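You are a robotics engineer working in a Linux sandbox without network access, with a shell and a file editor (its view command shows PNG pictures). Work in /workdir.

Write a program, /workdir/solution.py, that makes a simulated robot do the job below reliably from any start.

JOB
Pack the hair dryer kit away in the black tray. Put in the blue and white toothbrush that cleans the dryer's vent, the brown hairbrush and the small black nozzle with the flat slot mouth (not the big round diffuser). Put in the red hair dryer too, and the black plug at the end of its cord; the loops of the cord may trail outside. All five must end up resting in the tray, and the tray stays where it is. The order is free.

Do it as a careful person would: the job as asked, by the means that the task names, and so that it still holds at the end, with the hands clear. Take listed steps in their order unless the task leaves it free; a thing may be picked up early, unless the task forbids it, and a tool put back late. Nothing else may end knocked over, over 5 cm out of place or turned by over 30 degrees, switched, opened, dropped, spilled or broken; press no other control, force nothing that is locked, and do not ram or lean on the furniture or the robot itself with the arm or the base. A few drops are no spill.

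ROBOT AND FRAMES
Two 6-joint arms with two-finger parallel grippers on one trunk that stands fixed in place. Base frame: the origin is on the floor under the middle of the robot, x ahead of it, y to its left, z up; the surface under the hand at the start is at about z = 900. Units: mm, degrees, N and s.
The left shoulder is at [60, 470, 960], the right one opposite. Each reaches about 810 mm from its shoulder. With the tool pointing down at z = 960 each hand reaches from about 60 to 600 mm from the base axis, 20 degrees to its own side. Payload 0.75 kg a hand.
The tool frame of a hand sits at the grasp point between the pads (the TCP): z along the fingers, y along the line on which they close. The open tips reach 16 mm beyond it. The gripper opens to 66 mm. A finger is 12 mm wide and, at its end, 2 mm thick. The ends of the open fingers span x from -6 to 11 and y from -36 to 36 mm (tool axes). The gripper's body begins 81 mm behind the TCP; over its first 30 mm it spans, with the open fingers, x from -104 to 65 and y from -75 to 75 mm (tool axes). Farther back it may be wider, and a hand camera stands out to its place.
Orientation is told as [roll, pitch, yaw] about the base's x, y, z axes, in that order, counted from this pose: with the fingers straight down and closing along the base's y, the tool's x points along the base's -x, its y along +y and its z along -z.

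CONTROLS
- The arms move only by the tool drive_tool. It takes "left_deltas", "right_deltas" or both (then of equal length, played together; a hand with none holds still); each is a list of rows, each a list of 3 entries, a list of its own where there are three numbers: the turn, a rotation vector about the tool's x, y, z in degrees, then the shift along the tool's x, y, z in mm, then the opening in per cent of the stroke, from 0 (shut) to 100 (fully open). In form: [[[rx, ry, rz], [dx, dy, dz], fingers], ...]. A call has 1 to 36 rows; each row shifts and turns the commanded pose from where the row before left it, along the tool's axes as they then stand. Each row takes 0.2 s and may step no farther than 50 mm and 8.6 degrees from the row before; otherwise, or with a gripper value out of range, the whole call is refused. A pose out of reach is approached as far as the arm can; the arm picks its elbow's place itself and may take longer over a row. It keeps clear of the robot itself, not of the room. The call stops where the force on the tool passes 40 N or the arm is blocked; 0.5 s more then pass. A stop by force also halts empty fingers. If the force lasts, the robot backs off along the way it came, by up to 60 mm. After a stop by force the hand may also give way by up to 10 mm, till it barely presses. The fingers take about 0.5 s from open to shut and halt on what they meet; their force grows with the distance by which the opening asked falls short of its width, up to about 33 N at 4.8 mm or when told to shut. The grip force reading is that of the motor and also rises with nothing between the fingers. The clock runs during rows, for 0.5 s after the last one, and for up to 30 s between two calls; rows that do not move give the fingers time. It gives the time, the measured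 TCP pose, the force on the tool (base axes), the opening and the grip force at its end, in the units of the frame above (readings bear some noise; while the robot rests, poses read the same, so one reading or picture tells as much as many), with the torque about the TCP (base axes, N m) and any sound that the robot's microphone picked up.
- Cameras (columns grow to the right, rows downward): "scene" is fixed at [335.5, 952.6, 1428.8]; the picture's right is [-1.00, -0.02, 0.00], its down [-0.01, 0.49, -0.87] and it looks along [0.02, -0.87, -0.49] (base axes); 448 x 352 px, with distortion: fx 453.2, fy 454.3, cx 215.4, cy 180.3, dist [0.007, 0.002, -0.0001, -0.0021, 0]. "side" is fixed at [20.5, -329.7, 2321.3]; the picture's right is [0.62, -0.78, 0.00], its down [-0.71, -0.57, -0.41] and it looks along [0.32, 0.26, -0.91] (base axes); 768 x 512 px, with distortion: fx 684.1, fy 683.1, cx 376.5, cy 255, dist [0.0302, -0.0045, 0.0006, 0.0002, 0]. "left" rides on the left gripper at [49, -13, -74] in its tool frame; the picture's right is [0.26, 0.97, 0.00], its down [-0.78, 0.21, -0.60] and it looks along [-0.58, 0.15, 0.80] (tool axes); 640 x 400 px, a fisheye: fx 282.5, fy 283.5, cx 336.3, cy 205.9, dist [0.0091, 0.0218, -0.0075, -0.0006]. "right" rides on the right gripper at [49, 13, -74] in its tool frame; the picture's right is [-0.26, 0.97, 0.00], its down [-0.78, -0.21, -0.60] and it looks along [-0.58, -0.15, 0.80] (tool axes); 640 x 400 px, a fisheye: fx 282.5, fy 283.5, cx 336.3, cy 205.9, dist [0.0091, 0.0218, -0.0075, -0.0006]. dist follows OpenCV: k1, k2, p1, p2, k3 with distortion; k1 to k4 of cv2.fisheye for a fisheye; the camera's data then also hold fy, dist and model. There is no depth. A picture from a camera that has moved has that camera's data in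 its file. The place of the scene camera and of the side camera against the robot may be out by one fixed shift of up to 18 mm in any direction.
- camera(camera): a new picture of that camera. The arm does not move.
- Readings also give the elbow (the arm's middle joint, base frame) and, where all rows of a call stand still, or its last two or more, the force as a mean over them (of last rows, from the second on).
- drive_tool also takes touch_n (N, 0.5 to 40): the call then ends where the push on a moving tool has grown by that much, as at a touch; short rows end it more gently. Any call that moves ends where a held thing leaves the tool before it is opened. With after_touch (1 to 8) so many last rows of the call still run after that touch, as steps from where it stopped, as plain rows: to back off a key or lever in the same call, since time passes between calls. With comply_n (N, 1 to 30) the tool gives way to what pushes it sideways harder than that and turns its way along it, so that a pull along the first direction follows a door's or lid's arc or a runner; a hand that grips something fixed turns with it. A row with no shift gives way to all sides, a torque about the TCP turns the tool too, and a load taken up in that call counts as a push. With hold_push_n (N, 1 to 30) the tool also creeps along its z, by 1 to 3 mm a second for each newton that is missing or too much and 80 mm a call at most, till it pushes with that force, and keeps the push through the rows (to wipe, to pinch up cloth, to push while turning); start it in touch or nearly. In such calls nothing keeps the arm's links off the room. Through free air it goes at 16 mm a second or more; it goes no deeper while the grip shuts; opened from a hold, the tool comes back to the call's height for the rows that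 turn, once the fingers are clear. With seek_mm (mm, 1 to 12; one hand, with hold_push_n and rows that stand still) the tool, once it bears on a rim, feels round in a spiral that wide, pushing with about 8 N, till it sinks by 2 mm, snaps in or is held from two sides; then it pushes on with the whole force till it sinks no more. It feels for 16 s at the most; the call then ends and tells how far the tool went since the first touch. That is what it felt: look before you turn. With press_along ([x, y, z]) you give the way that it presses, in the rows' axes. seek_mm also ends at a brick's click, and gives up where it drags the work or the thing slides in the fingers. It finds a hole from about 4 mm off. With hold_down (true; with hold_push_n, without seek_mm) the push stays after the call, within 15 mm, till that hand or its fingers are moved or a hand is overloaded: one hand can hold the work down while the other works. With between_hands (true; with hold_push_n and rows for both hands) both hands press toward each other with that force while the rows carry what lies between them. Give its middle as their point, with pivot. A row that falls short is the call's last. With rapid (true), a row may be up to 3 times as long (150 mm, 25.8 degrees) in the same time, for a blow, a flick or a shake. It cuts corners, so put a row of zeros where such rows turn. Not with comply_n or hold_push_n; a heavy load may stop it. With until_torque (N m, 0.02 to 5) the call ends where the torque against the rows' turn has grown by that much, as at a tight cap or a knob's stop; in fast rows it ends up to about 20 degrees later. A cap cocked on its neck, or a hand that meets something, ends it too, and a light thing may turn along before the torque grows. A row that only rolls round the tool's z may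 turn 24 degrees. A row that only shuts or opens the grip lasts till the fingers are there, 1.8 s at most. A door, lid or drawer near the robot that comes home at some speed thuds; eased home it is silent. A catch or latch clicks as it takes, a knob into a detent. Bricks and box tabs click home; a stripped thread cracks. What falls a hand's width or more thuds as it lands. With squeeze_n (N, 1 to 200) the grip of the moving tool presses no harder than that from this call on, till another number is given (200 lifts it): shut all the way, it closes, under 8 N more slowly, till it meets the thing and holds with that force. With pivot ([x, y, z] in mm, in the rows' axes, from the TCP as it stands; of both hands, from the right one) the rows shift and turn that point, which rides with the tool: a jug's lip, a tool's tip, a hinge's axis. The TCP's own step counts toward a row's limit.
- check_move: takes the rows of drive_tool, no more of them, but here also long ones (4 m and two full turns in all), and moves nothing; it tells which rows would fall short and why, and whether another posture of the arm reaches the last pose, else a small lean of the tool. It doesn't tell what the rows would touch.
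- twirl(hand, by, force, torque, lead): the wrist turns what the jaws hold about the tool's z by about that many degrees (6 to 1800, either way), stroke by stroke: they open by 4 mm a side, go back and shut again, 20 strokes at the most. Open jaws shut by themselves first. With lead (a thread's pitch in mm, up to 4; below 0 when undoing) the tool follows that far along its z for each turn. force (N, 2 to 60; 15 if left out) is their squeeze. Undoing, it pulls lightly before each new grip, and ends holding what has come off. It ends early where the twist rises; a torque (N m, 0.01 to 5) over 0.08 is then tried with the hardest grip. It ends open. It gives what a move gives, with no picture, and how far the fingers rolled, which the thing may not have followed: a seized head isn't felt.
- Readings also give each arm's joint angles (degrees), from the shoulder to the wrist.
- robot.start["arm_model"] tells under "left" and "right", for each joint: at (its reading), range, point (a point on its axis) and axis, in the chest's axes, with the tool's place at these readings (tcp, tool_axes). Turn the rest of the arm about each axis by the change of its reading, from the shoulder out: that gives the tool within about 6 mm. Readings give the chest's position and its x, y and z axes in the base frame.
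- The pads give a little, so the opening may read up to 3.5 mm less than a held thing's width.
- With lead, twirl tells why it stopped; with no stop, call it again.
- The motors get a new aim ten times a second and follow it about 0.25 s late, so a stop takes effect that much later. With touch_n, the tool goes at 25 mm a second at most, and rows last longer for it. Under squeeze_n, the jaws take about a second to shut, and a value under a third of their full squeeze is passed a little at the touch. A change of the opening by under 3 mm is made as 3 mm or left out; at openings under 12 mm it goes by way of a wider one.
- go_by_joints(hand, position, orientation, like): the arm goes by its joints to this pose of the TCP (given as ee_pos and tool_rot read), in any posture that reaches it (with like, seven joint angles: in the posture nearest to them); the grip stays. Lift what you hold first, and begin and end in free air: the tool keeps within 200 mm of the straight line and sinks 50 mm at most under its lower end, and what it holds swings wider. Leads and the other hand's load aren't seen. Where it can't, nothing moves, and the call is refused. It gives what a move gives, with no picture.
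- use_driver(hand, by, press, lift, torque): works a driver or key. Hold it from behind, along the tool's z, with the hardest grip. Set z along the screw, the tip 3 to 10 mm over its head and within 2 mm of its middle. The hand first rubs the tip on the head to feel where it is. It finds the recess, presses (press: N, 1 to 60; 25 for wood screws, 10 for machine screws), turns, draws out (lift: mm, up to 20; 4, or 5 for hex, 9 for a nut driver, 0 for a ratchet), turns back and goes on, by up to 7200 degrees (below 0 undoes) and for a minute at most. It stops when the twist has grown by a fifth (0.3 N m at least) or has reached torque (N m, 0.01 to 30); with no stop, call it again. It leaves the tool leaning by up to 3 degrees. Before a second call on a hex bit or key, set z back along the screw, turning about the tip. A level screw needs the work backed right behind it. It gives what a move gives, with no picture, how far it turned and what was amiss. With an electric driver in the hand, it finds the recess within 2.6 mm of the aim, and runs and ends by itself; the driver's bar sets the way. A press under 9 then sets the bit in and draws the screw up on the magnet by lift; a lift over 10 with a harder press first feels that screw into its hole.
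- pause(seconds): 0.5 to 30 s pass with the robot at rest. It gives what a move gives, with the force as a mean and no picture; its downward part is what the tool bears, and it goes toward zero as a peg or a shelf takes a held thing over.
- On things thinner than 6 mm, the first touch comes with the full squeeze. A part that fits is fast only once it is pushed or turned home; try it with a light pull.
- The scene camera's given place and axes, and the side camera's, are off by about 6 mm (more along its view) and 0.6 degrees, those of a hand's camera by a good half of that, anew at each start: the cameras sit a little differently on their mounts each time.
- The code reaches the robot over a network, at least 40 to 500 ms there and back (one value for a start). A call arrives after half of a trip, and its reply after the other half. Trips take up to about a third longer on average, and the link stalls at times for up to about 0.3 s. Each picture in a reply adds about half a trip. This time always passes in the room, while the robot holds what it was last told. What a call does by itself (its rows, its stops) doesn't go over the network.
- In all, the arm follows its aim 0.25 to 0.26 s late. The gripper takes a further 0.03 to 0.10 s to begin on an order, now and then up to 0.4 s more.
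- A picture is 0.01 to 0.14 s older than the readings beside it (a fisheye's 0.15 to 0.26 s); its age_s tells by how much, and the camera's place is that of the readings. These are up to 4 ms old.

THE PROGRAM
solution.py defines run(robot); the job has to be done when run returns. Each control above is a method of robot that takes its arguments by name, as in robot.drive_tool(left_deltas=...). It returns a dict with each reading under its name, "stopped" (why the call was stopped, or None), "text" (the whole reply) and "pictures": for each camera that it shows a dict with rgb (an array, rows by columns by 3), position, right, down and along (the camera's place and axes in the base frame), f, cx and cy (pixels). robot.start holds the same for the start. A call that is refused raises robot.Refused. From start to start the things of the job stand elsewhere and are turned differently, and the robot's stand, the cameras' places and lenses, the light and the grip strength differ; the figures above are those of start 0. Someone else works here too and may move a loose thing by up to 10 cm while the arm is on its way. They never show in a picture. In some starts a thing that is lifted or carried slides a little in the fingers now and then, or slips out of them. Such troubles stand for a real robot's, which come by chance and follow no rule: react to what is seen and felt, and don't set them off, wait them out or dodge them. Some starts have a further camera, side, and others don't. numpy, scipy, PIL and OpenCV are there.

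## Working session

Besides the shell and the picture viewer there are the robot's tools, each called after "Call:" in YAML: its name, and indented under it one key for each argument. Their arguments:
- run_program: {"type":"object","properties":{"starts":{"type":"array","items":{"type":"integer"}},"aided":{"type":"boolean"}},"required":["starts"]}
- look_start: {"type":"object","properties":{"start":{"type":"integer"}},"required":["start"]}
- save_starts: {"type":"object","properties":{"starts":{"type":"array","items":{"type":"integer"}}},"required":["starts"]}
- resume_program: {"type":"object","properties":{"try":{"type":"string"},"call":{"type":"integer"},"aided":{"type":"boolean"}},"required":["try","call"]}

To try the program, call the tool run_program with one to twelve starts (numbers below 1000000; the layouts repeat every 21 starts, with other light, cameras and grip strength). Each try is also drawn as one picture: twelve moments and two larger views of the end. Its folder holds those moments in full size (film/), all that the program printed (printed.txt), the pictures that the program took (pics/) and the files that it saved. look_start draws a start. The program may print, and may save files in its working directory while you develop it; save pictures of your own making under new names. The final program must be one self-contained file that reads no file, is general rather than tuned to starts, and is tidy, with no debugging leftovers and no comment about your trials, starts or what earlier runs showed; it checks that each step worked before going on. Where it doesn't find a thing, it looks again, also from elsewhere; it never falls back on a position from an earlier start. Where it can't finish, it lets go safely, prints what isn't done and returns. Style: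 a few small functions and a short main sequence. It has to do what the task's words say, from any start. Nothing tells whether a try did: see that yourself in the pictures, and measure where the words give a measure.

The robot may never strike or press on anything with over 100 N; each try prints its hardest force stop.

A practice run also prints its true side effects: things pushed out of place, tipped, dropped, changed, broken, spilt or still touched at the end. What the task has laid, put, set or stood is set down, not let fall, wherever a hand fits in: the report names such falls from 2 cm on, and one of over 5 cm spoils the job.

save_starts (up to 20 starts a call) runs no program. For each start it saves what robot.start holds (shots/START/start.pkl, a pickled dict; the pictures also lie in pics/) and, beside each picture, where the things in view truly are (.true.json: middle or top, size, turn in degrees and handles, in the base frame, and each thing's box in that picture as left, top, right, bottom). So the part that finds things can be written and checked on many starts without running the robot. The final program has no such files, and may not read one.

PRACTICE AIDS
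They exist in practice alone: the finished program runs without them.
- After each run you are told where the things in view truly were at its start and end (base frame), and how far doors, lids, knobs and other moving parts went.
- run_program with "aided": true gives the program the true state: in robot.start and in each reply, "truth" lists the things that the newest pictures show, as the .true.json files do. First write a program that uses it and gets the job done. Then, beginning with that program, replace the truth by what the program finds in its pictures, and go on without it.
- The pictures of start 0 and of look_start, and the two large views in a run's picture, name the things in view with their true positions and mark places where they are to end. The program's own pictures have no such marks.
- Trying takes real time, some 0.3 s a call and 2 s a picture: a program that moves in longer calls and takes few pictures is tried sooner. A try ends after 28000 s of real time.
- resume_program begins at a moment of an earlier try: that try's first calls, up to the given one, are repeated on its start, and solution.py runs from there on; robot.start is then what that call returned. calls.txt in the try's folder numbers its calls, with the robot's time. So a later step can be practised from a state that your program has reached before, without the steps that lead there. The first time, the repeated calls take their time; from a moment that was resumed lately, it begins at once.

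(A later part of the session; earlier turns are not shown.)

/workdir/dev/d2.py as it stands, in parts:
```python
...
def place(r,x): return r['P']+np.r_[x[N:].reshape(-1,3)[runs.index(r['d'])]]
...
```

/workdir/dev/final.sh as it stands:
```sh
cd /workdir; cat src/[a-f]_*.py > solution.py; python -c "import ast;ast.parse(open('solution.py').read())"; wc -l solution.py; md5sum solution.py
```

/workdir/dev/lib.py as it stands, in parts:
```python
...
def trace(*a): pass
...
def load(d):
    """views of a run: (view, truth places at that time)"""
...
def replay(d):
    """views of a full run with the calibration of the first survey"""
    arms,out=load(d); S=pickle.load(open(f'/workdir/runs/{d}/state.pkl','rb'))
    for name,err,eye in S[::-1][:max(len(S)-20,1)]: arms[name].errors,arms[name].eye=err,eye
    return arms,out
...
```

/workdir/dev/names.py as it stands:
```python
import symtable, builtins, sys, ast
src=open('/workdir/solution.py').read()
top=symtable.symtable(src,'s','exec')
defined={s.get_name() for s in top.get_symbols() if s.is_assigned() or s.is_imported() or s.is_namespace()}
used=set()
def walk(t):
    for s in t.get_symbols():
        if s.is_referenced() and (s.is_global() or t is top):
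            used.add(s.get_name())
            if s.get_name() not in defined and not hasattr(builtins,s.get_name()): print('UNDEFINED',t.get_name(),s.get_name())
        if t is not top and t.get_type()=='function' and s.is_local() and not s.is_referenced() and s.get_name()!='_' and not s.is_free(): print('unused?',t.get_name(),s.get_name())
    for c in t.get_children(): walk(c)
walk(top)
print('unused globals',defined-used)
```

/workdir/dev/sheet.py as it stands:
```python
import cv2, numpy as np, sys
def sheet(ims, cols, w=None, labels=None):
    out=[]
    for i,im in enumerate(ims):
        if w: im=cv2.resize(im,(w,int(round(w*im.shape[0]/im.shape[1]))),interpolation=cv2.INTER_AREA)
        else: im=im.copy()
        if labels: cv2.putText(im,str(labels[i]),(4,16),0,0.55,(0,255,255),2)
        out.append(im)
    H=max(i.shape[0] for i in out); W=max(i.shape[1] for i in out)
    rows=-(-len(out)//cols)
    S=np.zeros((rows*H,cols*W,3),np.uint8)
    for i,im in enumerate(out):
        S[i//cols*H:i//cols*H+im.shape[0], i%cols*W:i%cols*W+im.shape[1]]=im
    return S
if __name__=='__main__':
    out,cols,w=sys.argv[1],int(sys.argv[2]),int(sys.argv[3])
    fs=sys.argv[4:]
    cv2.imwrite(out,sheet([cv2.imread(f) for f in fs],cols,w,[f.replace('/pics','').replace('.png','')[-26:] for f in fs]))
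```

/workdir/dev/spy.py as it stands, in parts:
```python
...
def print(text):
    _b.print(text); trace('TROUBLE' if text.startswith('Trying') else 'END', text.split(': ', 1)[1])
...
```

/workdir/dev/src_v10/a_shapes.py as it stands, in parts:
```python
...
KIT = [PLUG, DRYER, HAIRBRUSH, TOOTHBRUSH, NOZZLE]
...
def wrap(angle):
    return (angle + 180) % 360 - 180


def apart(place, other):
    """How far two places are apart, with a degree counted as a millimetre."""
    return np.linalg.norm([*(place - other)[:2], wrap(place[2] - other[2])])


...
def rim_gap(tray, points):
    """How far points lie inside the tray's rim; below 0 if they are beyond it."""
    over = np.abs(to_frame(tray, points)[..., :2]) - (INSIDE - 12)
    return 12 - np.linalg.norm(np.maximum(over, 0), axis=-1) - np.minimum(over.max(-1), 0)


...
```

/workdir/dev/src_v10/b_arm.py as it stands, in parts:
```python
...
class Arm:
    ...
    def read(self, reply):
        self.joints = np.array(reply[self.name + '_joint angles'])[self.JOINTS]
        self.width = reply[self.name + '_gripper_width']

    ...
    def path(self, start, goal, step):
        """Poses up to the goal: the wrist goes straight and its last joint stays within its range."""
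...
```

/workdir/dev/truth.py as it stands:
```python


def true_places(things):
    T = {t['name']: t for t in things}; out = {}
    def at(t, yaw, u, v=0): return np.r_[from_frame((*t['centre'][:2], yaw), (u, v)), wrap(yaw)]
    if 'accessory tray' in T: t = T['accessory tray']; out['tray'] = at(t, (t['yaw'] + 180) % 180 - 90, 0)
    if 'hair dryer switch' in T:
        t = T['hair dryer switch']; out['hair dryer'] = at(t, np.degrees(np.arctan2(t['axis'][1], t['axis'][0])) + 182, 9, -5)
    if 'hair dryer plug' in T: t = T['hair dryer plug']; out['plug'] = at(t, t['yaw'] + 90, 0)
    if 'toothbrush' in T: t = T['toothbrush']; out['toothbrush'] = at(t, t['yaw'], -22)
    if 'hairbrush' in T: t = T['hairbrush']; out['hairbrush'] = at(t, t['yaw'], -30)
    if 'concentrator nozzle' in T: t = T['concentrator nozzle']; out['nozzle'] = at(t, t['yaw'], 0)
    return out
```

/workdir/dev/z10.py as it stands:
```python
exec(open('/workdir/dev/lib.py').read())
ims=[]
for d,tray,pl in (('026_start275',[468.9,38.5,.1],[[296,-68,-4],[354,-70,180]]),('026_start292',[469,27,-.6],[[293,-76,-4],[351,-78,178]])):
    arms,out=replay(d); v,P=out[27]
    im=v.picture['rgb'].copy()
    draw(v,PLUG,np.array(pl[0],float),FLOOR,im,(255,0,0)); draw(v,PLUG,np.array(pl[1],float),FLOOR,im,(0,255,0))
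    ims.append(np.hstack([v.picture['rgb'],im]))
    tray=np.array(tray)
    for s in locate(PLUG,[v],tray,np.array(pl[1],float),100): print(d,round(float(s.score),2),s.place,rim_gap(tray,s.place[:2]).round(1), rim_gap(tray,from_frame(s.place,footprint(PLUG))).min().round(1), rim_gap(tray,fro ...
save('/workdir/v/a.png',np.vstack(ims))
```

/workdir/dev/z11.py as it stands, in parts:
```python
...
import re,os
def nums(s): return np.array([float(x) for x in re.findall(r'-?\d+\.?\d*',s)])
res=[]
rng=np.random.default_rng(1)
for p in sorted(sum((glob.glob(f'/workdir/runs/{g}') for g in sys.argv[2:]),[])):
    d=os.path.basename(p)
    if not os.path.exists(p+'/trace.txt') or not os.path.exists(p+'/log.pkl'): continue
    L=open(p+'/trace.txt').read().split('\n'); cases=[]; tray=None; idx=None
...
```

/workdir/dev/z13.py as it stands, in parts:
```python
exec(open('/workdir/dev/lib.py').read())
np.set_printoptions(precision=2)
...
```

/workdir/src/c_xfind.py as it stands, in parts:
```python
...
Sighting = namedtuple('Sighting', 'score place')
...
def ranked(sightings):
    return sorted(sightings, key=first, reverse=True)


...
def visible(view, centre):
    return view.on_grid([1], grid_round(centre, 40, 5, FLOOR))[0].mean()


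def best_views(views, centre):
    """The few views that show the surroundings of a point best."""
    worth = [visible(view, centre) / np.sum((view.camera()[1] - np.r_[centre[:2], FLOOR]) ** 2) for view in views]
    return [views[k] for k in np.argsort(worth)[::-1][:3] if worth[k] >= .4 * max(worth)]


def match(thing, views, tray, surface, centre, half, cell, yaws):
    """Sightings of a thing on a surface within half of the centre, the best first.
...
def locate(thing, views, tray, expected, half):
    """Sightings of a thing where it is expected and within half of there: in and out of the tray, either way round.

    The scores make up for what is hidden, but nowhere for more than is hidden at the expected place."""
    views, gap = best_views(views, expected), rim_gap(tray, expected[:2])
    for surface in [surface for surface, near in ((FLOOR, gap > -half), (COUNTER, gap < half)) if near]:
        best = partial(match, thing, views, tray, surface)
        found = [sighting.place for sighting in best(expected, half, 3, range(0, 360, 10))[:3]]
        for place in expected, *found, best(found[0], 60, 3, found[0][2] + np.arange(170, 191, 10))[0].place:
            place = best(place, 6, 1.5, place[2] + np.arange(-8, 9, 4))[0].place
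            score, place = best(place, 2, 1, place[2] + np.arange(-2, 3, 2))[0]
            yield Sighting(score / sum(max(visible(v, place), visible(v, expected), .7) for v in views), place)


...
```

```bash
cd /workdir; export OMP_NUM_THREADS=1; cat > dev/z14.py <<'E'
exec(open('/workdir/dev/lib.py').read())
import re,os
np.set_printoptions(precision=2)
def nums(s): return np.array([float(x) for x in re.findall(r'-?\d+\.?\d*',s)])
T={t.name:t for t in KIT}
for p in sorted(sum((glob.glob(f'/workdir/runs/{g}') for g in sys.argv[1:]),[])):
    d=os.path.basename(p)
    L=open(p+'/trace.txt').read().split('\n'); tray=None; idx=None; where={}; cases=[]; goal=None
    for i,l in enumerate(L):
        if l.startswith('survey') or l.startswith('   tray'): tray=nums(l.split(']')[0].split('[')[1])
        if l.startswith('   look'): idx=int(l.split()[1])
        m=re.match(r'   note (hair dryer|\w+) (\[.*?\]|\S+) TRUE (\[.*?\]|\S+) \| (\S+)',l)
        if m:
            n=m.group(1); pl=nums(m.group(2))
            if L[i-1].startswith('   look') and n in where and len(pl)==3 and np.linalg.norm((pl-where[n])[:2])>22 and np.linalg.norm((pl-where[n])[:2])<140:
                cases.append((n,idx,tray,where[n],pl,float(m.group(4)),m.group(3)))
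            if len(pl)==3: where[n]=pl
    if not cases: continue
    out=None; arms,out=replay(d)
    for n,idx,tray,exp,pl,sc,tr in cases:
        v=out[idx][0]; s=ranked(locate(T[n],[v],tray,exp,100))[0]
        print(d,n,idx,'moved',round(np.linalg.norm((pl-exp)[:2])),'old',sc,pl,'new',round(float(s.score),2),s.place,'enough',T[n].enough,tr,flush=True)
E
timeout 570 python dev/z14.py '025*' '026*' '022*' 2>&1 | cut -c1-200
```

```text
022_start191 plug 27 moved 70 old 0.75 [344. -75. 178.] new 0.78 [344.5 -76.5 176. ] enough 0.42 [346. -80. 174.]
022_start194 plug 27 moved 88 old 0.68 [416.  -5. 176.] new 0.67 [417.   -4.5 176. ] enough 0.42 [409.  -5. 174.]
022_start196 plug 27 moved 67 old 0.71 [ 348.  -79. -180.] new 0.68 [ 348.5  -78.5 -180. ] enough 0.42 [343. -83. 179.]
022_start198 plug 27 moved 96 old 0.46 [434.   6. 172.] new 0.46 [434.5   5.5 172. ] enough 0.42 [425.   4. 175.]
022_start199 plug 27 moved 88 old 0.48 [408.  -3. 174.] new 0.48 [408.   -4.5 172. ] enough 0.42 [401.  -5. 175.]
022_start202 plug 27 moved 78 old 0.74 [404. -12. 178.] new 0.74 [403.5 -11.5 178. ] enough 0.42 [399. -16. 175.]
022_start203 plug 27 moved 64 old 0.79 [342. -88. 174.] new 0.84 [342. -88. 172.] enough 0.42 [342. -85. 172.]
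022_start203 hairbrush 37 moved 88 old 0.5 [ 408.  447. -130.] new 0.35 [ 408.  447. -130.] enough 0.38 [ 404.  445. -130.]
022_start205 plug 27 moved 68 old 0.83 [340. -87. 174.] new 0.82 [341.  -87.5 174. ] enough 0.42 [339. -85. 172.]
022_start206 plug 27 moved 106 old 0.55 [435.  20. 174.] new 0.5 [376.  27.  -8.] enough 0.42 [428.  17. 176.]
022_start207 plug 27 moved 67 old 0.46 [343.  17. 168.] new 0.41 [ 499.  -115.5  -62. ] enough 0.42 [335.  16. 172.]
022_start208 plug 27 moved 69 old 0.85 [341. -83. 174.] new 0.82 [340.  -82.5 174. ] enough 0.42 [341. -82. 172.]
022_start210 plug 27 moved 102 old 0.55 [357.  46. 176.] new 0.52 [356.   47.5 178. ] enough 0.42 [ 345.   57. -180.]
025_start235 plug 27 moved 101 old 0.48 [440.   8. 170.] new 0.5 [441.   8. 172.] enough 0.42 [439.  12. 176.]
025_start235 plug 35 moved 23 old 0.34 [ 440.  -15. -176.] new 0.28 [ 440.  -15. -176.] enough 0.42 [438. -15. 179.]
025_start236 plug 27 moved 90 old 0.48 [407.  -4. 170.] new 0.47 [406.5  -3.5 170. ] enough 0.42 [399.  -3. 174.]
025_start240 plug 27 moved 108 old 0.45 [437.  20. 170.] new 0.4 [ 437.5   25.  -180. ] enough 0.42 [429.  18. 174.]
025_start241 plug 27 moved 79 old 0.52 [414.  -9. 172.] new 0.52 [414.   -8.5 172. ] enough 0.42 [407.  -9. 175.]
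025_start241 toothbrush 45 moved 54 old 0.93 [696. 311. 174.] new 0.77 [697.5 311.  174. ] enough 0.52 [689. 305. 173.]
025_start243 plug 27 moved 110 old 0.55 [397.  66. 178.] new 0.53 [397.5  65.5 178. ] enough 0.42 [ 389.   65. -180.]
025_start244 plug 27 moved 86 old 0.53 [405.  -7. 172.] new 0.53 [404.5  -7.  172. ] enough 0.42 [399.  -7. 175.]
025_start246 plug 27 moved 102 old 0.51 [404.  61. 178.] new 0.51 [404.5  62.  178. ] enough 0.42 [ 395.   61. -179.]
025_start248 plug 27 moved 95 old 0.52 [426.   9. 176.] new 0.52 [425.5   9.  176. ] enough 0.42 [418.   6. 178.]
025_start256 plug 27 moved 112 old 0.45 [442.  19. 168.] new 0.23 [ 520.5 -126.5  -38. ] enough 0.42 [442.  23. 173.]
025_start257 plug 27 moved 69 old 0.45 [417. -25. 172.] new 0.44 [417. -24. 172.] enough 0.42 [408. -22. 177.]
025_start257 nozzle 111 moved 126 old 0.58 [ 430.  141. -360.] new 0.16 [448. 206.   0.] enough 0.47 [ 425.  140. -179.]
025_start262 plug 27 moved 84 old 0.54 [412.  -7. 174.] new 0.54 [412.5  -7.  174. ] enough 0.42 [406.  -6. 177.]
025_start265 plug 27 moved 63 old 0.34 [410. -28. 172.] new 0.34 [410.5 -28.  172. ] enough 0.42 [405. -27. 178.]
026_start273 plug 27 moved 89 old 0.43 [361.  35. 177.] new 0.42 [360.5  33.5 174. ] enough 0.42 [348.  44. 176.]
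026_start273 hair dryer 37 moved 24 old 0.44 [448.  32.  36.] new 0.41 [470.  14.  68.] enough 0.35 [455.  30.  64.]
026_start273 hair dryer 38 moved 25 old 0.47 [467.  15.  62.] new 0.48 [466.5  15.   62. ] enough 0.35 [455.  30.  64.]
026_start274 plug 27 moved 100 old 0.49 [351.   7. 178.] new 0.53 [350.5   4.5 174. ] enough 0.42 [345.   4. 176.]
026_start274 toothbrush 58 moved 52 old 0.99 [518. 330. -14.] new 0.94 [518.  330.5 -14. ] enough 0.52 [522. 323. -14.]
026_start275 plug 27 moved 107 old 0.89 [296. -68.  -4.] new 0.78 [297. -68.  -4.] enough 0.42 [355. -74. 177.]
026_start275 plug 28 moved 59 old 0.43 [355. -73. 176.] new 0.43 [354.5 -73.  176. ] enough 0.42 [355. -74. 177.]
026_start275 plug 36 moved 29 old 0.54 [ 342.  -47. -168.] new 0.52 [ 342.5  -47.  -168. ] enough 0.42 [ 343.  -49. -166.]
026_start275 hairbrush 38 moved 57 old 0.48 [406. 442. -60.] new 0.4 [405.5 442.  -60. ] enough 0.38 [416. 432. -61.]
026_start277 plug 27 moved 114 old 0.43 [443.  21. 170.] new 0.24 [ 521.5 -124.5  -38. ] enough 0.42 [443.  23. 174.]
026_start280 plug 27 moved 67 old 0.75 [347. -79. 178.] new 0.77 [ 347.5  -79.  -180. ] enough 0.42 [342. -84. 177.]
026_start280 plug 35 moved 26 old 0.51 [ 335.  -56. -172.] new 0.47 [ 333.5  -51.5 -164. ] enough 0.42 [ 329.  -59. -166.]
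026_start281 plug 27 moved 110 old 0.49 [ 385.   66. -180.] new 0.5 [ 384.5   66.5 -180. ] enough 0.42 [ 381.   62. -179.]
026_start284 plug 27 moved 115 old 0.56 [ 328.   16. -180.] new 0.5 [ 328.   16. -180.] enough 0.42 [ 323.   21. -172.]
026_start287 plug 27 moved 67 old 0.82 [345. -83. 172.] new 0.81 [344. -83. 172.] enough 0.42 [345. -81. 171.]
026_start287 hairbrush 37 moved 96 old 0.67 [ 442.  396. -120.] new 0.67 [ 442.5  395.5 -120. ] enough 0.38 [ 440.  393. -120.]
026_start289 plug 27 moved 66 old 0.84 [342. -87. 174.] new 0.86 [342.  -86.5 174. ] enough 0.42 [341. -85. 173.]
026_start291 plug 27 moved 64 old 0.49 [348.  16. 172.] new 0.5 [349.   15.5 172. ] enough 0.42 [340.  16. 177.]
026_start292 plug 27 moved 107 old 0.88 [293. -76.  -4.] new 0.76 [351.5 -78.5 178. ] enough 0.42 [352. -77. 176.]
026_start292 plug 28 moved 59 old 0.43 [352. -82. 172.] new 0.45 [351.5 -79.  178. ] enough 0.42 [352. -77. 176.]
026_start293 plug 27 moved 78 old 0.35 [ 326.   22. -180.] new 0.31 [ 326.    21.5 -180. ] enough 0.42 [ 322.   22. -175.]
026_start293 plug 35 moved 31 old 0.56 [ 308.   47. -170.] new 0.53 [ 308.    46.5 -172. ] enough 0.42 [ 303.   44. -169.]
```

```bash
cd /workdir; export OMP_NUM_THREADS=1; cat > dev/z15.py <<'E'
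exec(open('/workdir/dev/lib.py').read())
np.set_printoptions(precision=2)
R=pickle.load(open('v/pl1.pkl','rb'))+pickle.load(open('v/pl2.pkl','rb'))
V=dict(A=lambda ve,vc,vb:max(vc,.7),B=lambda ve,vc,vb:max(vc,ve,.7),H=lambda ve,vc,vb:max(vb,.7),H2=lambda ve,vc,vb:max(vb,vc,.7),
   I=lambda ve,vc,vb:max(vc,.7,ve-.15))
for nm,f in V.items():
    c=Counter(); marg=[]
    for d,idx,tray,true,exp,ve,S in R:
        if d=='025_start246' and idx>100: continue
        vb=max(S,key=lambda e:e[0]*max(e[2],.7))[2]
        S2=[(s*max(vc,.7)/f(ve,vc,vb)+.12*max(1-apart(p,exp)/100,0),p) for s,p,vc in S]
        good=lambda p: np.linalg.norm((p-true)[:2])<25 and abs(wrap(p[2]-true[2]))<35
        s,p=max(S2,key=first); k='lost' if s<=.42 else 'right' if good(p) else 'wrong'
        c[k]+=1
        if k!='right': print('   ',nm,k,d,idx,round(float(s),2),p,true)
        marg.append(max([s for s,p in S2 if good(p)],default=0)-max(s for s,p in S2 if not good(p)))
    print(nm,dict(c),np.sort(marg)[:12])
E
python dev/z15.py
```

```text
    A wrong 025_start248 71 0.56 [ 370.95   50.56 -112.  ] [422.  -2. 177.]
    A wrong 026_start275 27 0.89 [297.12 -68.    -4.  ] [355. -74. 177.]
    A lost 026_start291 112 0.4 [ 344.64   19.97 -180.  ] [ 336.   25. -165.]
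    A wrong 026_start292 27 0.85 [294.14 -75.84  -4.  ] [352. -77. 176.]
A {'right': 293, 'wrong': 3, 'lost': 1} [-0.34 -0.04 -0.02  0.11  0.11  0.11  0.11  0.12  0.12  0.13  0.14  0.14]
    B lost 025_start235 35 0.42 [ 440.64  -15.34 -176.  ] [438. -15. 179.]
    B lost 025_start248 71 0.41 [ 370.95   50.56 -112.  ] [422.  -2. 177.]
    B lost 026_start291 112 0.4 [ 344.64   19.97 -180.  ] [ 336.   25. -165.]
B {'right': 294, 'lost': 3} [-0.2   0.11  0.13  0.16  0.17  0.17  0.18  0.18  0.18  0.18  0.18  0.2 ]
    H wrong 025_start248 71 0.56 [ 370.95   50.56 -112.  ] [422.  -2. 177.]
    H lost 026_start291 112 0.4 [ 344.64   19.97 -180.  ] [ 336.   25. -165.]
H {'right': 295, 'wrong': 1, 'lost': 1} [-0.31  0.13  0.15  0.17  0.17  0.18  0.18  0.19  0.19  0.19  0.2   0.2 ]
    H2 wrong 025_start248 71 0.56 [ 370.95   50.56 -112.  ] [422.  -2. 177.]
    H2 lost 026_start291 112 0.4 [ 344.64   19.97 -180.  ] [ 336.   25. -165.]
H2 {'right': 295, 'wrong': 1, 'lost': 1} [-0.34  0.13  0.17  0.17  0.18  0.19  0.19  0.2   0.2   0.2   0.2   0.2 ]
    I wrong 025_start248 71 0.48 [ 370.95   50.56 -112.  ] [422.  -2. 177.]
    I wrong 026_start275 27 0.89 [297.12 -68.    -4.  ] [355. -74. 177.]
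    I lost 026_start291 112 0.4 [ 344.64   19.97 -180.  ] [ 336.   25. -165.]
I {'right': 294, 'wrong': 2, 'lost': 1} [-0.27 -0.04  0.12  0.13  0.14  0.14  0.15  0.16  0.16  0.16  0.17  0.17]
```

```bash
cd /workdir; export OMP_NUM_THREADS=1; python - <<'E'
p='src/c_xfind.py'; s=open(p).read()
old="""    The scores make up for what is hidden, but nowhere for more than is hidden at the expected place.\"\"\"
    views, gap = best_views(views, expected), rim_gap(tray, expected[:2])
"""
new="""    All scores are raised alike, to make up for what is hidden round the clearest sighting.\"\"\"
    views, gap, sightings = best_views(views, expected), rim_gap(tray, expected[:2]), []
"""
assert old in s; s=s.replace(old,new)
old="""            score, place = best(place, 2, 1, place[2] + np.arange(-2, 3, 2))[0]
            yield Sighting(score / sum(max(visible(v, place), visible(v, expected), .7) for v in views), place)
"""
new="""            sightings.append(best(place, 2, 1, place[2] + np.arange(-2, 3, 2))[0])
    shown = sum(max(visible(view, ranked(sightings)[0].place), .7) for view in views)
    return [Sighting(score / shown, place) for score, place in sightings]
"""
assert old in s; s=s.replace(old,new)
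open(p,'w').write(s)
E
diff -r src dev/src_v10; python dev/z10.py | sort -k2 -n -r | awk '$2>0.3'; awk 'length>120' src/*.py; timeout 500 python dev/z14.py '025*' '026*' '022*' 2>&1 | grep -v "plug 27" | cut -c1-200
```

```text
diff -r src/c_xfind.py dev/src_v10/c_xfind.py
68c68
<     best = np.max(scores, 0) - 9 * off_surface
---
>     best = np.max(scores, 0) / sum(max(visible(view, centre), .7) for view in views) - 2 * off_surface
74,77c74,75
<     """Sightings of a thing where it is expected and within half of there: in and out of the tray, either way round.
< 
<     All scores are raised alike, to make up for what is hidden round the clearest sighting."""
<     views, gap, sightings = best_views(views, expected), rim_gap(tray, expected[:2]), []
---
>     """Sightings of a thing where it is expected and within half of there: in and out of the tray, either way round."""
>     views, gap = best_views(views, expected), rim_gap(tray, expected[:2])
83,85c81
<             sightings.append(best(place, 2, 1, place[2] + np.arange(-2, 3, 2))[0])
<     shown = sum(max(visible(view, ranked(sightings)[0].place), .7) for view in views)
<     return [Sighting(score / shown, place) for score, place in sightings]
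---
>             yield best(place, 2, 1, place[2] + np.arange(-2, 3, 2))[0]
026_start275 0.8 [ 354.  -70. -180.] 16.7 -0.3 33.7
026_start275 0.8 [ 354.  -70. -180.] 16.7 -0.3 33.7
026_start292 0.76 [351.  -78.5 178. ] 18.3 1.7 35.7
026_start292 0.74 [351. -78. 178.] 18.8 2.2 36.2
026_start275 0.65 [296. -69.  -2.] 1.9 -28.4 23.3
026_start275 0.65 [296. -69.  -2.] 1.9 -28.4 23.3
026_start292 0.64 [294.  -75.5  -4. ] 1.1 -29.1 25.4
026_start292 0.64 [294.  -75.5  -4. ] 1.1 -29.1 25.4
022_start203 hairbrush 37 moved 88 old 0.5 [ 408.  447. -130.] new 0.5 [ 408.  447. -130.] enough 0.38 [ 404.  445. -130.]
025_start235 plug 35 moved 23 old 0.34 [ 440.  -15. -176.] new 0.32 [ 440.  -15. -176.] enough 0.42 [438. -15. 179.]
025_start241 toothbrush 45 moved 54 old 0.93 [696. 311. 174.] new 0.96 [697.5 311.  174. ] enough 0.52 [689. 305. 173.]
025_start257 nozzle 111 moved 126 old 0.58 [ 430.  141. -360.] new 0.16 [448. 206.   0.] enough 0.47 [ 425.  140. -179.]
026_start273 hair dryer 37 moved 24 old 0.44 [448.  32.  36.] new 0.41 [470.  14.  68.] enough 0.35 [455.  30.  64.]
026_start273 hair dryer 38 moved 25 old 0.47 [467.  15.  62.] new 0.48 [466.5  15.   62. ] enough 0.35 [455.  30.  64.]
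026_start274 toothbrush 58 moved 52 old 0.99 [518. 330. -14.] new 1.0 [518.  330.5 -14. ] enough 0.52 [522. 323. -14.]
026_start275 plug 28 moved 59 old 0.43 [355. -73. 176.] new 0.43 [354.5 -73.  176. ] enough 0.42 [355. -74. 177.]
026_start275 plug 36 moved 29 old 0.54 [ 342.  -47. -168.] new 0.54 [ 342.5  -47.  -168. ] enough 0.42 [ 343.  -49. -166.]
026_start275 hairbrush 38 moved 57 old 0.48 [406. 442. -60.] new 0.48 [405.5 442.  -60. ] enough 0.38 [416. 432. -61.]
026_start280 plug 35 moved 26 old 0.51 [ 335.  -56. -172.] new 0.51 [ 333.5  -51.5 -164. ] enough 0.42 [ 329.  -59. -166.]
026_start287 hairbrush 37 moved 96 old 0.67 [ 442.  396. -120.] new 0.67 [ 442.5  395.5 -120. ] enough 0.38 [ 440.  393. -120.]
026_start292 plug 28 moved 59 old 0.43 [352. -82. 172.] new 0.45 [351.5 -79.  178. ] enough 0.42 [352. -77. 176.]
026_start293 plug 35 moved 31 old 0.56 [ 308.   47. -170.] new 0.54 [ 308.    46.5 -172. ] enough 0.42 [ 303.   44. -169.]
```

```bash
cd /workdir; bash dev/final.sh; python dev/names.py 2>&1 | tail -n 5; grep -n "truth\|trace\|pickle\|open(" solution.py; rm -rf dev/src_v11; cp -r src dev/src_v11
```

```text
1114 solution.py
866e386f834481addf16951bd55c2700  solution.py
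unused? route grasp
unused? genexpr .0
unused? aim planned
unused? genexpr .0
unused globals {'run'}
```

Call:
run_program:
  starts: [294,295,296,297,298,299,300,301,302,303,304,305]

```text
start 294: the program ran to its end; ended at 674 s after 359 calls; force stops 0; side effects: none; picture: runs/027_start294/film.png
truly, at the start (base frame, mm): toothbrush middle [550.0, 330.0, 908.0], turned -18.0 degrees; accessory tray middle [470.0, 130.0, 910.0], turned -90.0 degrees; hairbrush middle [342.0, 440.0, 920.0], turned -12.0 degrees; concentrator nozzle middle [373.0, 330.0, 928.0], turned -122.0 degrees; hair dryer plug middle [376.0, -40.0, 909.0], turned 92.0 degrees; hair dryer middle [600.0, -336.0, 921.0], turned 130.0 degrees; hair dryer cord middle [441.0, -216.0, 905.0]; hair dryer switch middle [620.0, -301.0, 942.0], slid to 0.0 (shut 0.0, open 22.0); fan wheel middle [664.0, -345.0, 939.0], turned to 0.0 degrees (shut 0.0, open 360.0); comb middle [400.0, 1050.0, 902.0], turned -90.0 degrees
truly, at the end (base frame, mm): toothbrush middle [391.0, 193.0, 912.0], turned -9.0 degrees; accessory tray middle [469.0, 126.0, 910.0], turned -89.0 degrees; hairbrush middle [513.0, 196.0, 924.0], turned -10.0 degrees; concentrator nozzle middle [361.0, 114.0, 932.0], turned -1.0 degrees; hair dryer plug middle [342.0, 47.0, 912.0], turned 96.0 degrees; hair dryer middle [481.0, 67.0, 930.0], turned -111.0 degrees; outlet switch middle [646.0, 695.0, 1017.0], turned to -12.0 degrees (shut -12.0, open 12.0); hair dryer cord middle [388.0, -158.0, 909.0]
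truly, parts that move: hair dryer switch slides from 0 (shut) to 22 (open) mm: 0 at the start, 0 to 0 on the way, 0 at the end; fan wheel turns from 0 (shut) to 360 (open) degrees: 0 at the start, -1.3 to 0.1 on the way, -1.3 at the end; outlet switch turns from -12 (shut) to 12 (open) degrees: -12 at the start, -12 to -12 on the way, -12 at the end
Trying again: the hairbrush is not where it was.
Done: all five things lie in the tray.

start 295: the program ran to its end; ended at 778 s after 475 calls; force stops 0; side effects: none; picture: runs/027_start295/film.png
truly, at the start (base frame, mm): toothbrush middle [546.0, 265.0, 908.0], turned -16.0 degrees; accessory tray middle [470.0, 80.0, 910.0], turned -90.0 degrees; hairbrush middle [469.0, 493.0, 920.0], turned -36.0 degrees; concentrator nozzle middle [364.0, 280.0, 928.0], turned 154.0 degrees; hair dryer plug middle [376.0, -90.0, 909.0], turned 92.0 degrees; hair dryer middle [600.0, -386.0, 921.0], turned 130.0 degrees; hair dryer cord middle [441.0, -266.0, 905.0]; hair dryer switch middle [620.0, -351.0, 942.0], slid to 0.0 (shut 0.0, open 22.0); fan wheel middle [664.0, -395.0, 939.0], turned to 0.0 degrees (shut 0.0, open 360.0)
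truly, at the end (base frame, mm): toothbrush middle [388.0, 86.0, 912.0], turned 41.0 degrees; accessory tray middle [470.0, 80.0, 910.0], turned -90.0 degrees; hairbrush middle [524.0, 162.0, 924.0], turned -9.0 degrees; concentrator nozzle middle [359.0, 140.0, 932.0], turned -1.0 degrees; hair dryer plug middle [341.0, -1.0, 912.0], turned 101.0 degrees; hair dryer middle [504.0, 23.0, 930.0], turned -112.0 degrees; outlet switch middle [646.0, 645.0, 1017.0], turned to -12.0 degrees (shut -12.0, open 12.0); hair dryer cord middle [401.0, -199.0, 909.0]
truly, parts that move: hair dryer switch slides from 0 (shut) to 22 (open) mm: 0 at the start, 0 to 0 on the way, 0 at the end; fan wheel turns from 0 (shut) to 360 (open) degrees: 0 at the start, -0.4 to 0 on the way, -0.4 at the end; outlet switch turns from -12 (shut) to 12 (open) degrees: -12 at the start, -12 to -12 on the way, -12 at the end
Trying again: the nozzle is not where it was.
Done: all five things lie in the tray.

start 296: the program ran to its end; ended at 703 s after 397 calls; force stops 0; side effects: none; picture: runs/027_start296/film.png
truly, at the start (base frame, mm): toothbrush middle [544.0, 228.0, 908.0], turned 3.0 degrees; accessory tray middle [470.0, 30.0, 910.0], turned -90.0 degrees; hairbrush middle [488.0, 430.0, 920.0], turned -56.0 degrees; concentrator nozzle middle [342.0, 232.0, 928.0], turned -19.0 degrees; hair dryer plug middle [376.0, -140.0, 909.0], turned 92.0 degrees; hair dryer middle [600.0, -436.0, 921.0], turned 130.0 degrees; comb middle [400.0, 950.0, 902.0], turned -90.0 degrees; hair dryer cord middle [440.0, -316.0, 905.0]; outlet switch middle [646.0, 595.0, 1017.0], turned to -12.0 degrees (shut -12.0, open 12.0); diffuser middle [700.0, 850.0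, 939.0], turned -90.0 degrees
truly, at the end (base frame, mm): toothbrush middle [512.0, 122.0, 912.0], turned 0.0 degrees; accessory tray middle [474.0, 31.0, 910.0], turned -90.0 degrees; hairbrush middle [399.0, 38.0, 924.0], turned 120.0 degrees; concentrator nozzle middle [354.0, -19.0, 932.0], turned -50.0 degrees; hair dryer plug middle [343.0, -83.0, 915.0], turned 88.0 degrees; hair dryer middle [541.0, 5.0, 932.0], turned -97.0 degrees; hair dryer cord middle [430.0, -275.0, 910.0]; outlet switch middle [646.0, 595.0, 1017.0], turned to -12.0 degrees (shut -12.0, open 12.0)
truly, parts that move: outlet switch turns from -12 (shut) to 12 (open) degrees: -12 at the start, -12 to -12 on the way, -12 at the end; hair dryer switch slides from 0 (shut) to 22 (open) mm: 0 at the start, 0 to 0 on the way, 0 at the end; fan wheel turns from 0 (shut) to 360 (open) degrees: 0.1 at the start, -0 to 0.1 on the way, -0 at the end
Done: all five things lie in the tray.

start 297: the program ran to its end; ended at 673 s after 376 calls; force stops 0; side effects: none; picture: runs/027_start297/film.png
truly, at the start (base frame, mm): toothbrush middle [581.0, 319.0, 908.0], turned -81.0 degrees; accessory tray middle [470.0, 30.0, 910.0], turned -90.0 degrees; hairbrush middle [369.0, 388.0, 920.0], turned 29.0 degrees; concentrator nozzle middle [340.0, 236.0, 928.0], turned -151.0 degrees; hair dryer plug middle [376.0, -140.0, 909.0], turned 92.0 degrees; hair dryer middle [600.0, -436.0, 921.0], turned 130.0 degrees; hair dryer cord middle [441.0, -316.0, 905.0]; outlet switch middle [646.0, 595.0, 1017.0], turned to -12.0 degrees (shut -12.0, open 12.0)
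truly, at the end (base frame, mm): toothbrush middle [383.0, 49.0, 912.0], turned -60.0 degrees; accessory tray middle [470.0, 30.0, 910.0], turned -90.0 degrees; hairbrush middle [515.0, 100.0, 924.0], turned -11.0 degrees; concentrator nozzle middle [350.0, 1.0, 932.0], turned 149.0 degrees; hair dryer plug middle [342.0, -63.0, 912.0], turned 105.0 degrees; hair dryer middle [494.0, -28.0, 930.0], turned -110.0 degrees; hair dryer cord middle [397.0, -253.0, 909.0]; outlet switch middle [646.0, 595.0, 1017.0], turned to -12.0 degrees (shut -12.0, open 12.0)
truly, parts that move: outlet switch turns from -12 (shut) to 12 (open) degrees: -12 at the start, -12 to -12 on the way, -12 at the end; hair dryer switch slides from 0 (shut) to 22 (open) mm: 0 at the start, 0 to 0 on the way, 0 at the end; right grey cupboard door turns from 0 (shut) to 108 (open) degrees: 0 at the start, 0 to 0 on the way, 0 at the end; fan wheel turns from 0 (shut) to 360 (open) degrees: -2.3 at the start, -2.8 to -2.1 on the way, -2.1 at the end; middle yellow cupboard door turns from 0 (shut) to 108 (open) degrees: 0 at the start, 0 to 0 on the way, 0 at the end
Trying again: the toothbrush is not where it was.
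Done: all five things lie in the tray.

start 298: the program ran to its end; ended at 712 s after 416 calls; force stops 0; side effects: none; picture: runs/027_start298/film.png
truly, at the start (base frame, mm): toothbrush middle [575.0, 280.0, 908.0], turned 27.0 degrees; accessory tray middle [567.0, 79.0, 910.0], turned -89.0 degrees; hairbrush middle [501.0, 498.0, 920.0], turned -106.0 degrees; concentrator nozzle middle [419.0, 275.0, 928.0], turned 0.0 degrees; hair dryer plug middle [426.0, -90.0, 909.0], turned 92.0 degrees; hair dryer middle [650.0, -386.0, 921.0], turned 130.0 degrees; hair dryer cord middle [490.0, -266.0, 905.0]; comb middle [450.0, 1000.0, 902.0], turned -90.0 degrees; outlet switch middle [696.0, 645.0, 1017.0], turned to -12.0 degrees (shut -12.0, open 12.0)
truly, at the end (base frame, mm): toothbrush middle [510.0, 138.0, 912.0], turned -19.0 degrees; accessory tray middle [567.0, 77.0, 910.0], turned -89.0 degrees; hairbrush middle [624.0, 131.0, 924.0], turned -18.0 degrees; concentrator nozzle middle [436.0, 73.0, 932.0], turned -149.0 degrees; hair dryer plug middle [435.0, 10.0, 913.0], turned 85.0 degrees; hair dryer middle [552.0, 12.0, 929.0], turned -111.0 degrees; hair dryer cord middle [456.0, -206.0, 909.0]; outlet switch middle [696.0, 645.0, 1017.0], turned to -12.0 degrees (shut -12.0, open 12.0)
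truly, parts that move: outlet switch turns from -12 (shut) to 12 (open) degrees: -12 at the start, -12 to -12 on the way, -12 at the end; hair dryer switch slides from 0 (shut) to 22 (open) mm: 0 at the start, 0 to 0 on the way, 0 at the end; fan wheel turns from 0 (shut) to 360 (open) degrees: 0 at the start, 0 to 0.6 on the way, 0.5 at the end
Done: all five things lie in the tray.

start 299: the program ran to its end; ended at 801 s after 440 calls; force stops 0; side effects: none; picture: runs/027_start299/film.png
truly, at the start (base frame, mm): toothbrush middle [598.0, 285.0, 908.0], turned 19.0 degrees; accessory tray middle [520.0, 80.0, 910.0], turned -90.0 degrees; hairbrush middle [450.0, 491.0, 920.0], turned 152.0 degrees; concentrator nozzle middle [393.0, 263.0, 928.0], turned -174.0 degrees; hair dryer plug middle [426.0, -90.0, 909.0], turned 92.0 degrees; hair dryer middle [650.0, -386.0, 921.0], turned 130.0 degrees; comb middle [450.0, 1000.0, 902.0], turned -90.0 degrees; hair dryer cord middle [490.0, -266.0, 905.0]
truly, at the end (base frame, mm): toothbrush middle [456.0, 143.0, 912.0], turned -10.0 degrees; accessory tray middle [520.0, 80.0, 910.0], turned -90.0 degrees; hairbrush middle [571.0, 153.0, 924.0], turned -9.0 degrees; concentrator nozzle middle [414.0, 93.0, 932.0], turned 30.0 degrees; hair dryer plug middle [396.0, -4.0, 913.0], turned 95.0 degrees; hair dryer middle [524.0, 27.0, 930.0], turned -112.0 degrees; hair dryer cord middle [443.0, -205.0, 909.0]; outlet switch middle [696.0, 645.0, 1017.0], turned to -12.0 degrees (shut -12.0, open 12.0)
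truly, parts that move: hair dryer switch slides from 0 (shut) to 22 (open) mm: 0 at the start, 0 to 0 on the way, 0 at the end; outlet switch turns from -12 (shut) to 12 (open) degrees: -12 at the start, -12 to -12 on the way, -12 at the end; right grey cupboard door turns from 0 (shut) to 108 (open) degrees: 0 at the start, 0 to 0 on the way, 0 at the end; fan wheel turns from 0 (shut) to 360 (open) degrees: -1.9 at the start, -1.9 to 1.8 on the way, 1.8 at the end
Trying again: the nozzle is not where it was.
Done: all five things lie in the tray.

start 300: the program ran to its end; ended at 836 s after 483 calls; force stops 0; side effects: none; picture: runs/027_start300/film.png
truly, at the start (base frame, mm): toothbrush middle [585.0, 340.0, 908.0], turned -16.0 degrees; accessory tray middle [520.0, 130.0, 910.0], turned -90.0 degrees; hairbrush middle [432.0, 483.0, 920.0], turned 150.0 degrees; concentrator nozzle middle [372.0, 344.0, 928.0], turned 4.0 degrees; hair dryer plug middle [426.0, -40.0, 909.0], turned 92.0 degrees; hair dryer middle [650.0, -336.0, 921.0], turned 130.0 degrees; hair dryer cord middle [491.0, -216.0, 905.0]
truly, at the end (base frame, mm): toothbrush middle [425.0, 157.0, 912.0], turned -60.0 degrees; accessory tray middle [521.0, 130.0, 910.0], turned -90.0 degrees; hairbrush middle [579.0, 211.0, 924.0], turned -9.0 degrees; concentrator nozzle middle [399.0, 118.0, 932.0], turned 152.0 degrees; hair dryer plug middle [397.0, 58.0, 913.0], turned 97.0 degrees; hair dryer middle [539.0, 90.0, 930.0], turned -110.0 degrees; outlet switch middle [696.0, 695.0, 1017.0], turned to -12.0 degrees (shut -12.0, open 12.0)
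truly, parts that move: outlet switch turns from -12 (shut) to 12 (open) degrees: -12 at the start, -12 to -12 on the way, -12 at the end; hair dryer switch slides from 0 (shut) to 22 (open) mm: 0 at the start, 0 to 0 on the way, 0 at the end; fan wheel turns from 0 (shut) to 360 (open) degrees: 0 at the start, -4.2 to 0 on the way, -3.7 at the end
Trying again: the left arm was stopped in row 1 (left hand): the held thing left the tool; the commanded pose is now the measured one.
Done: all five things lie in the tray.

start 301: the program ran to its end; ended at 742 s after 416 calls; force stops 0; side effects: none; picture: runs/027_start301/film.png
truly, at the start (base frame, mm): toothbrush middle [558.0, 246.0, 908.0], turned 8.0 degrees; accessory tray middle [470.0, 30.0, 910.0], turned -90.0 degrees; hairbrush middle [543.0, 379.0, 920.0], turned -156.0 degrees; concentrator nozzle middle [293.0, 341.0, 928.0], turned -118.0 degrees; hair dryer plug middle [376.0, -140.0, 909.0], turned 92.0 degrees; hair dryer middle [600.0, -436.0, 921.0], turned 130.0 degrees; comb middle [400.0, 950.0, 902.0], turned -90.0 degrees; hair dryer cord middle [440.0, -316.0, 905.0]; outlet switch middle [646.0, 595.0, 1017.0], turned to -12.0 degrees (shut -12.0, open 12.0); diffuser middle [700.0, 850.0, 939.0], turned -90.0 degrees
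truly, at the end (base frame, mm): toothbrush middle [404.0, 94.0, 912.0], turned -11.0 degrees; accessory tray middle [470.0, 30.0, 910.0], turned -90.0 degrees; hairbrush middle [513.0, 104.0, 924.0], turned -10.0 degrees; concentrator nozzle middle [359.0, 40.0, 932.0], turned 29.0 degrees; hair dryer plug middle [325.0, -48.0, 912.0], turned 100.0 degrees; hair dryer middle [477.0, -31.0, 930.0], turned -114.0 degrees; hair dryer cord middle [377.0, -249.0, 909.0]; outlet switch middle [646.0, 595.0, 1017.0], turned to -12.0 degrees (shut -12.0, open 12.0)
truly, parts that move: outlet switch turns from -12 (shut) to 12 (open) degrees: -12 at the start, -12 to -12 on the way, -12 at the end; hair dryer switch slides from 0 (shut) to 22 (open) mm: 0 at the start, 0 to 0 on the way, 0 at the end; fan wheel turns from 0 (shut) to 360 (open) degrees: -0.1 at the start, -0.5 to -0.1 on the way, -0.5 at the end
Done: all five things lie in the tray.

start 302: the program ran to its end; ended at 1053 s after 496 calls; force stops 0; side effects: none; picture: runs/027_start302/film.png
truly, at the start (base frame, mm): toothbrush middle [566.0, 301.0, 908.0], turned 9.0 degrees; accessory tray middle [520.0, 130.0, 910.0], turned -90.0 degrees; hairbrush middle [592.0, 493.0, 920.0], turned -93.0 degrees; concentrator nozzle middle [372.0, 342.0, 928.0], turned -166.0 degrees; hair dryer plug middle [426.0, -40.0, 909.0], turned 92.0 degrees; hair dryer middle [650.0, -336.0, 921.0], turned 130.0 degrees; hair dryer cord middle [491.0, -216.0, 905.0]; comb middle [450.0, 1050.0, 902.0], turned -90.0 degrees
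truly, at the end (base frame, mm): toothbrush middle [380.0, 138.0, 912.0], turned 90.0 degrees; accessory tray middle [518.0, 130.0, 910.0], turned -90.0 degrees; hairbrush middle [575.0, 212.0, 924.0], turned -10.0 degrees; concentrator nozzle middle [425.0, 185.0, 932.0], turned 121.0 degrees; hair dryer plug middle [426.0, 94.0, 912.0], turned 92.0 degrees; hair dryer middle [533.0, 95.0, 930.0], turned -107.0 degrees; outlet switch middle [696.0, 695.0, 1017.0], turned to -12.0 degrees (shut -12.0, open 12.0)
truly, parts that move: outlet switch turns from -12 (shut) to 12 (open) degrees: -12 at the start, -12 to -12 on the way, -12 at the end; hair dryer switch slides from 0 (shut) to 22 (open) mm: 0 at the start, 0 to 0 on the way, 0 at the end; fan wheel turns from 0 (shut) to 360 (open) degrees: -2.9 at the start, -3.1 to -2.7 on the way, -3.1 at the end
Done: all five things lie in the tray.

start 303: the program ran to its end; ended at 739 s after 406 calls; force stops 0; side effects: none; picture: runs/027_start303/film.png
truly, at the start (base frame, mm): toothbrush middle [657.0, 277.0, 908.0], turned -172.0 degrees; accessory tray middle [520.0, 80.0, 910.0], turned -90.0 degrees; hairbrush middle [579.0, 412.0, 920.0], turned 5.0 degrees; concentrator nozzle middle [404.0, 272.0, 928.0], turned 103.0 degrees; hair dryer plug middle [426.0, -90.0, 909.0], turned 92.0 degrees; hair dryer middle [650.0, -386.0, 921.0], turned 130.0 degrees; hair dryer cord middle [491.0, -266.0, 905.0]; comb middle [450.0, 1000.0, 902.0], turned -90.0 degrees; outlet switch middle [696.0, 645.0, 1017.0], turned to -12.0 degrees (shut -12.0, open 12.0)
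truly, at the end (base frame, mm): toothbrush middle [522.0, 176.0, 912.0], turned 170.0 degrees; accessory tray middle [520.0, 80.0, 910.0], turned -90.0 degrees; hairbrush middle [388.0, 85.0, 924.0], turned 80.0 degrees; concentrator nozzle middle [454.0, 46.0, 932.0], turned -61.0 degrees; hair dryer plug middle [426.0, -2.0, 914.0], turned 85.0 degrees; hair dryer middle [569.0, 60.0, 930.0], turned -99.0 degrees; hair dryer cord middle [484.0, -199.0, 909.0]; outlet switch middle [696.0, 645.0, 1017.0], turned to -12.0 degrees (shut -12.0, open 12.0)
truly, parts that move: outlet switch turns from -12 (shut) to 12 (open) degrees: -12 at the start, -12 to -12 on the way, -12 at the end; hair dryer switch slides from 0 (shut) to 22 (open) mm: 0 at the start, 0 to 0 on the way, 0 at the end; right grey cupboard door turns from 0 (shut) to 108 (open) degrees: 0 at the start, 0 to 0 on the way, 0 at the end; fan wheel turns from 0 (shut) to 360 (open) degrees: -0.5 at the start, -4 to -0.5 on the way, -2 at the end
Done: all five things lie in the tray.

start 304: the program ran to its end; ended at 848 s after 447 calls; force stops 0; side effects: none; picture: runs/027_start304/film.png
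truly, at the start (base frame, mm): toothbrush middle [632.0, 270.0, 908.0], turned 163.0 degrees; accessory tray middle [520.0, 80.0, 910.0], turned -90.0 degrees; hairbrush middle [381.0, 432.0, 920.0], turned 46.0 degrees; concentrator nozzle middle [484.0, 272.0, 928.0], turned 120.0 degrees; hair dryer plug middle [426.0, -90.0, 909.0], turned 92.0 degrees; hair dryer middle [650.0, -386.0, 921.0], turned 130.0 degrees; comb middle [450.0, 1000.0, 902.0], turned -90.0 degrees; hair dryer cord middle [490.0, -266.0, 905.0]; outlet switch middle [696.0, 645.0, 1017.0], turned to -12.0 degrees (shut -12.0, open 12.0)
truly, at the end (base frame, mm): toothbrush middle [575.0, 176.0, 912.0], turned 180.0 degrees; accessory tray middle [520.0, 77.0, 910.0], turned -90.0 degrees; hairbrush middle [403.0, 85.0, 924.0], turned 70.0 degrees; concentrator nozzle middle [458.0, 27.0, 932.0], turned 152.0 degrees; hair dryer plug middle [418.0, -24.0, 914.0], turned 94.0 degrees; hair dryer middle [564.0, 51.0, 930.0], turned -99.0 degrees; hair dryer cord middle [493.0, -203.0, 909.0]; outlet switch middle [696.0, 645.0, 1017.0], turned to -12.0 degrees (shut -12.0, open 12.0)
truly, parts that move: outlet switch turns from -12 (shut) to 12 (open) degrees: -12 at the start, -12 to -12 on the way, -12 at the end; hair dryer switch slides from 0 (shut) to 22 (open) mm: 0 at the start, 0 to 0 on the way, 0 at the end; right grey cupboard door turns from 0 (shut) to 108 (open) degrees: 0 at the start, 0 to 0 on the way, 0 at the end; fan wheel turns from 0 (shut) to 360 (open) degrees: -4.3 at the start, -4.3 to -2.9 on the way, -3.6 at the end
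Done: all five things lie in the tray.

start 305: the program ran to its end; ended at 1045 s after 490 calls; force stops 0; side effects: none; picture: runs/027_start305/film.png
truly, at the start (base frame, mm): toothbrush middle [631.0, 320.0, 908.0], turned -11.0 degrees; accessory tray middle [447.0, 137.0, 910.0], turned 91.0 degrees; hairbrush middle [397.0, 476.0, 920.0], turned 23.0 degrees; concentrator nozzle middle [444.0, 331.0, 928.0], turned -83.0 degrees; hair dryer plug middle [426.0, -40.0, 909.0], turned 92.0 degrees; hair dryer middle [650.0, -336.0, 921.0], turned 130.0 degrees; hair dryer cord middle [491.0, -216.0, 905.0]
truly, at the end (base frame, mm): toothbrush middle [391.0, 223.0, 912.0], turned 11.0 degrees; accessory tray middle [447.0, 137.0, 910.0], turned 91.0 degrees; hairbrush middle [580.0, 130.0, 924.0], turned -89.0 degrees; concentrator nozzle middle [332.0, 123.0, 932.0], turned 2.0 degrees; hair dryer plug middle [323.0, 49.0, 913.0], turned 102.0 degrees; hair dryer middle [451.0, 102.0, 930.0], turned -101.0 degrees; fan wheel middle [418.0, 158.0, 943.0], turned to 4.2 degrees (shut 0.0, open 360.0); hair dryer cord middle [404.0, -143.0, 909.0]; outlet switch middle [696.0, 695.0, 1017.0], turned to -12.0 degrees (shut -12.0, open 12.0)
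truly, parts that move: outlet switch turns from -12 (shut) to 12 (open) degrees: -12 at the start, -12 to -12 on the way, -12 at the end; hair dryer switch slides from 0 (shut) to 22 (open) mm: 0 at the start, 0 to 0 on the way, 0 at the end; fan wheel turns from 0 (shut) to 360 (open) degrees: 1 at the start, 1 to 4.2 on the way, 4.2 at the end
Done: all five things lie in the tray.
```

```bash
cd /workdir; export OMP_NUM_THREADS=1; cat dev/z2.py; python dev/z2.py '027*' 4; ls runs/027_start300 runs/027_start300/film; cat dev/truth.py
```

```text
from lib import *
# last picture taken with the hand turned by about -75 degrees (second pose of the round)
ims=[];lab=[]
for d in sorted(glob.glob('/workdir/runs/'+sys.argv[1])):
    fs=sorted(glob.glob(d+'/pics/*.json'),key=lambda f:int(f.split('/')[-1].split('_')[0]))
    fs=[f for f in fs if not f.endswith('true.json')]
    k=int(sys.argv[2]) if len(sys.argv)>2 else 4
    f=fs[-1-k]
    im=cv2.imread(f[:-5]+'.png')[...,::-1]; ims.append(np.uint8(255*(im/255.)**.6)); lab.append(d[-12:])
save('/workdir/v/a.png',sheet(ims,3,520,lab))
runs/027_start300:
calls.txt
film
film.png
pics
printed.txt
solution.py

runs/027_start300/film:
00_0s.png
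01_29s.png
02_61s.png
03_96s.png
04_158s.png
05_198s.png
06_256s.png
07_321s.png
08_404s.png
09_558s.png
10_692s.png
11_836s.png


def true_places(things):
    T = {t['name']: t for t in things}; out = {}
    def at(t, yaw, u, v=0): return np.r_[from_frame((*t['centre'][:2], yaw), (u, v)), wrap(yaw)]
    if 'accessory tray' in T: t = T['accessory tray']; out['tray'] = at(t, (t['yaw'] + 180) % 180 - 90, 0)
    if 'hair dryer switch' in T:
        t = T['hair dryer switch']; out['hair dryer'] = at(t, np.degrees(np.arctan2(t['axis'][1], t['axis'][0])) + 182, 9, -5)
    if 'hair dryer plug' in T: t = T['hair dryer plug']; out['plug'] = at(t, t['yaw'] + 90, 0)
    if 'toothbrush' in T: t = T['toothbrush']; out['toothbrush'] = at(t, t['yaw'], -22)
    if 'hairbrush' in T: t = T['hairbrush']; out['hairbrush'] = at(t, t['yaw'], -30)
    if 'concentrator nozzle' in T: t = T['concentrator nozzle']; out['nozzle'] = at(t, t['yaw'], 0)
    return out
```

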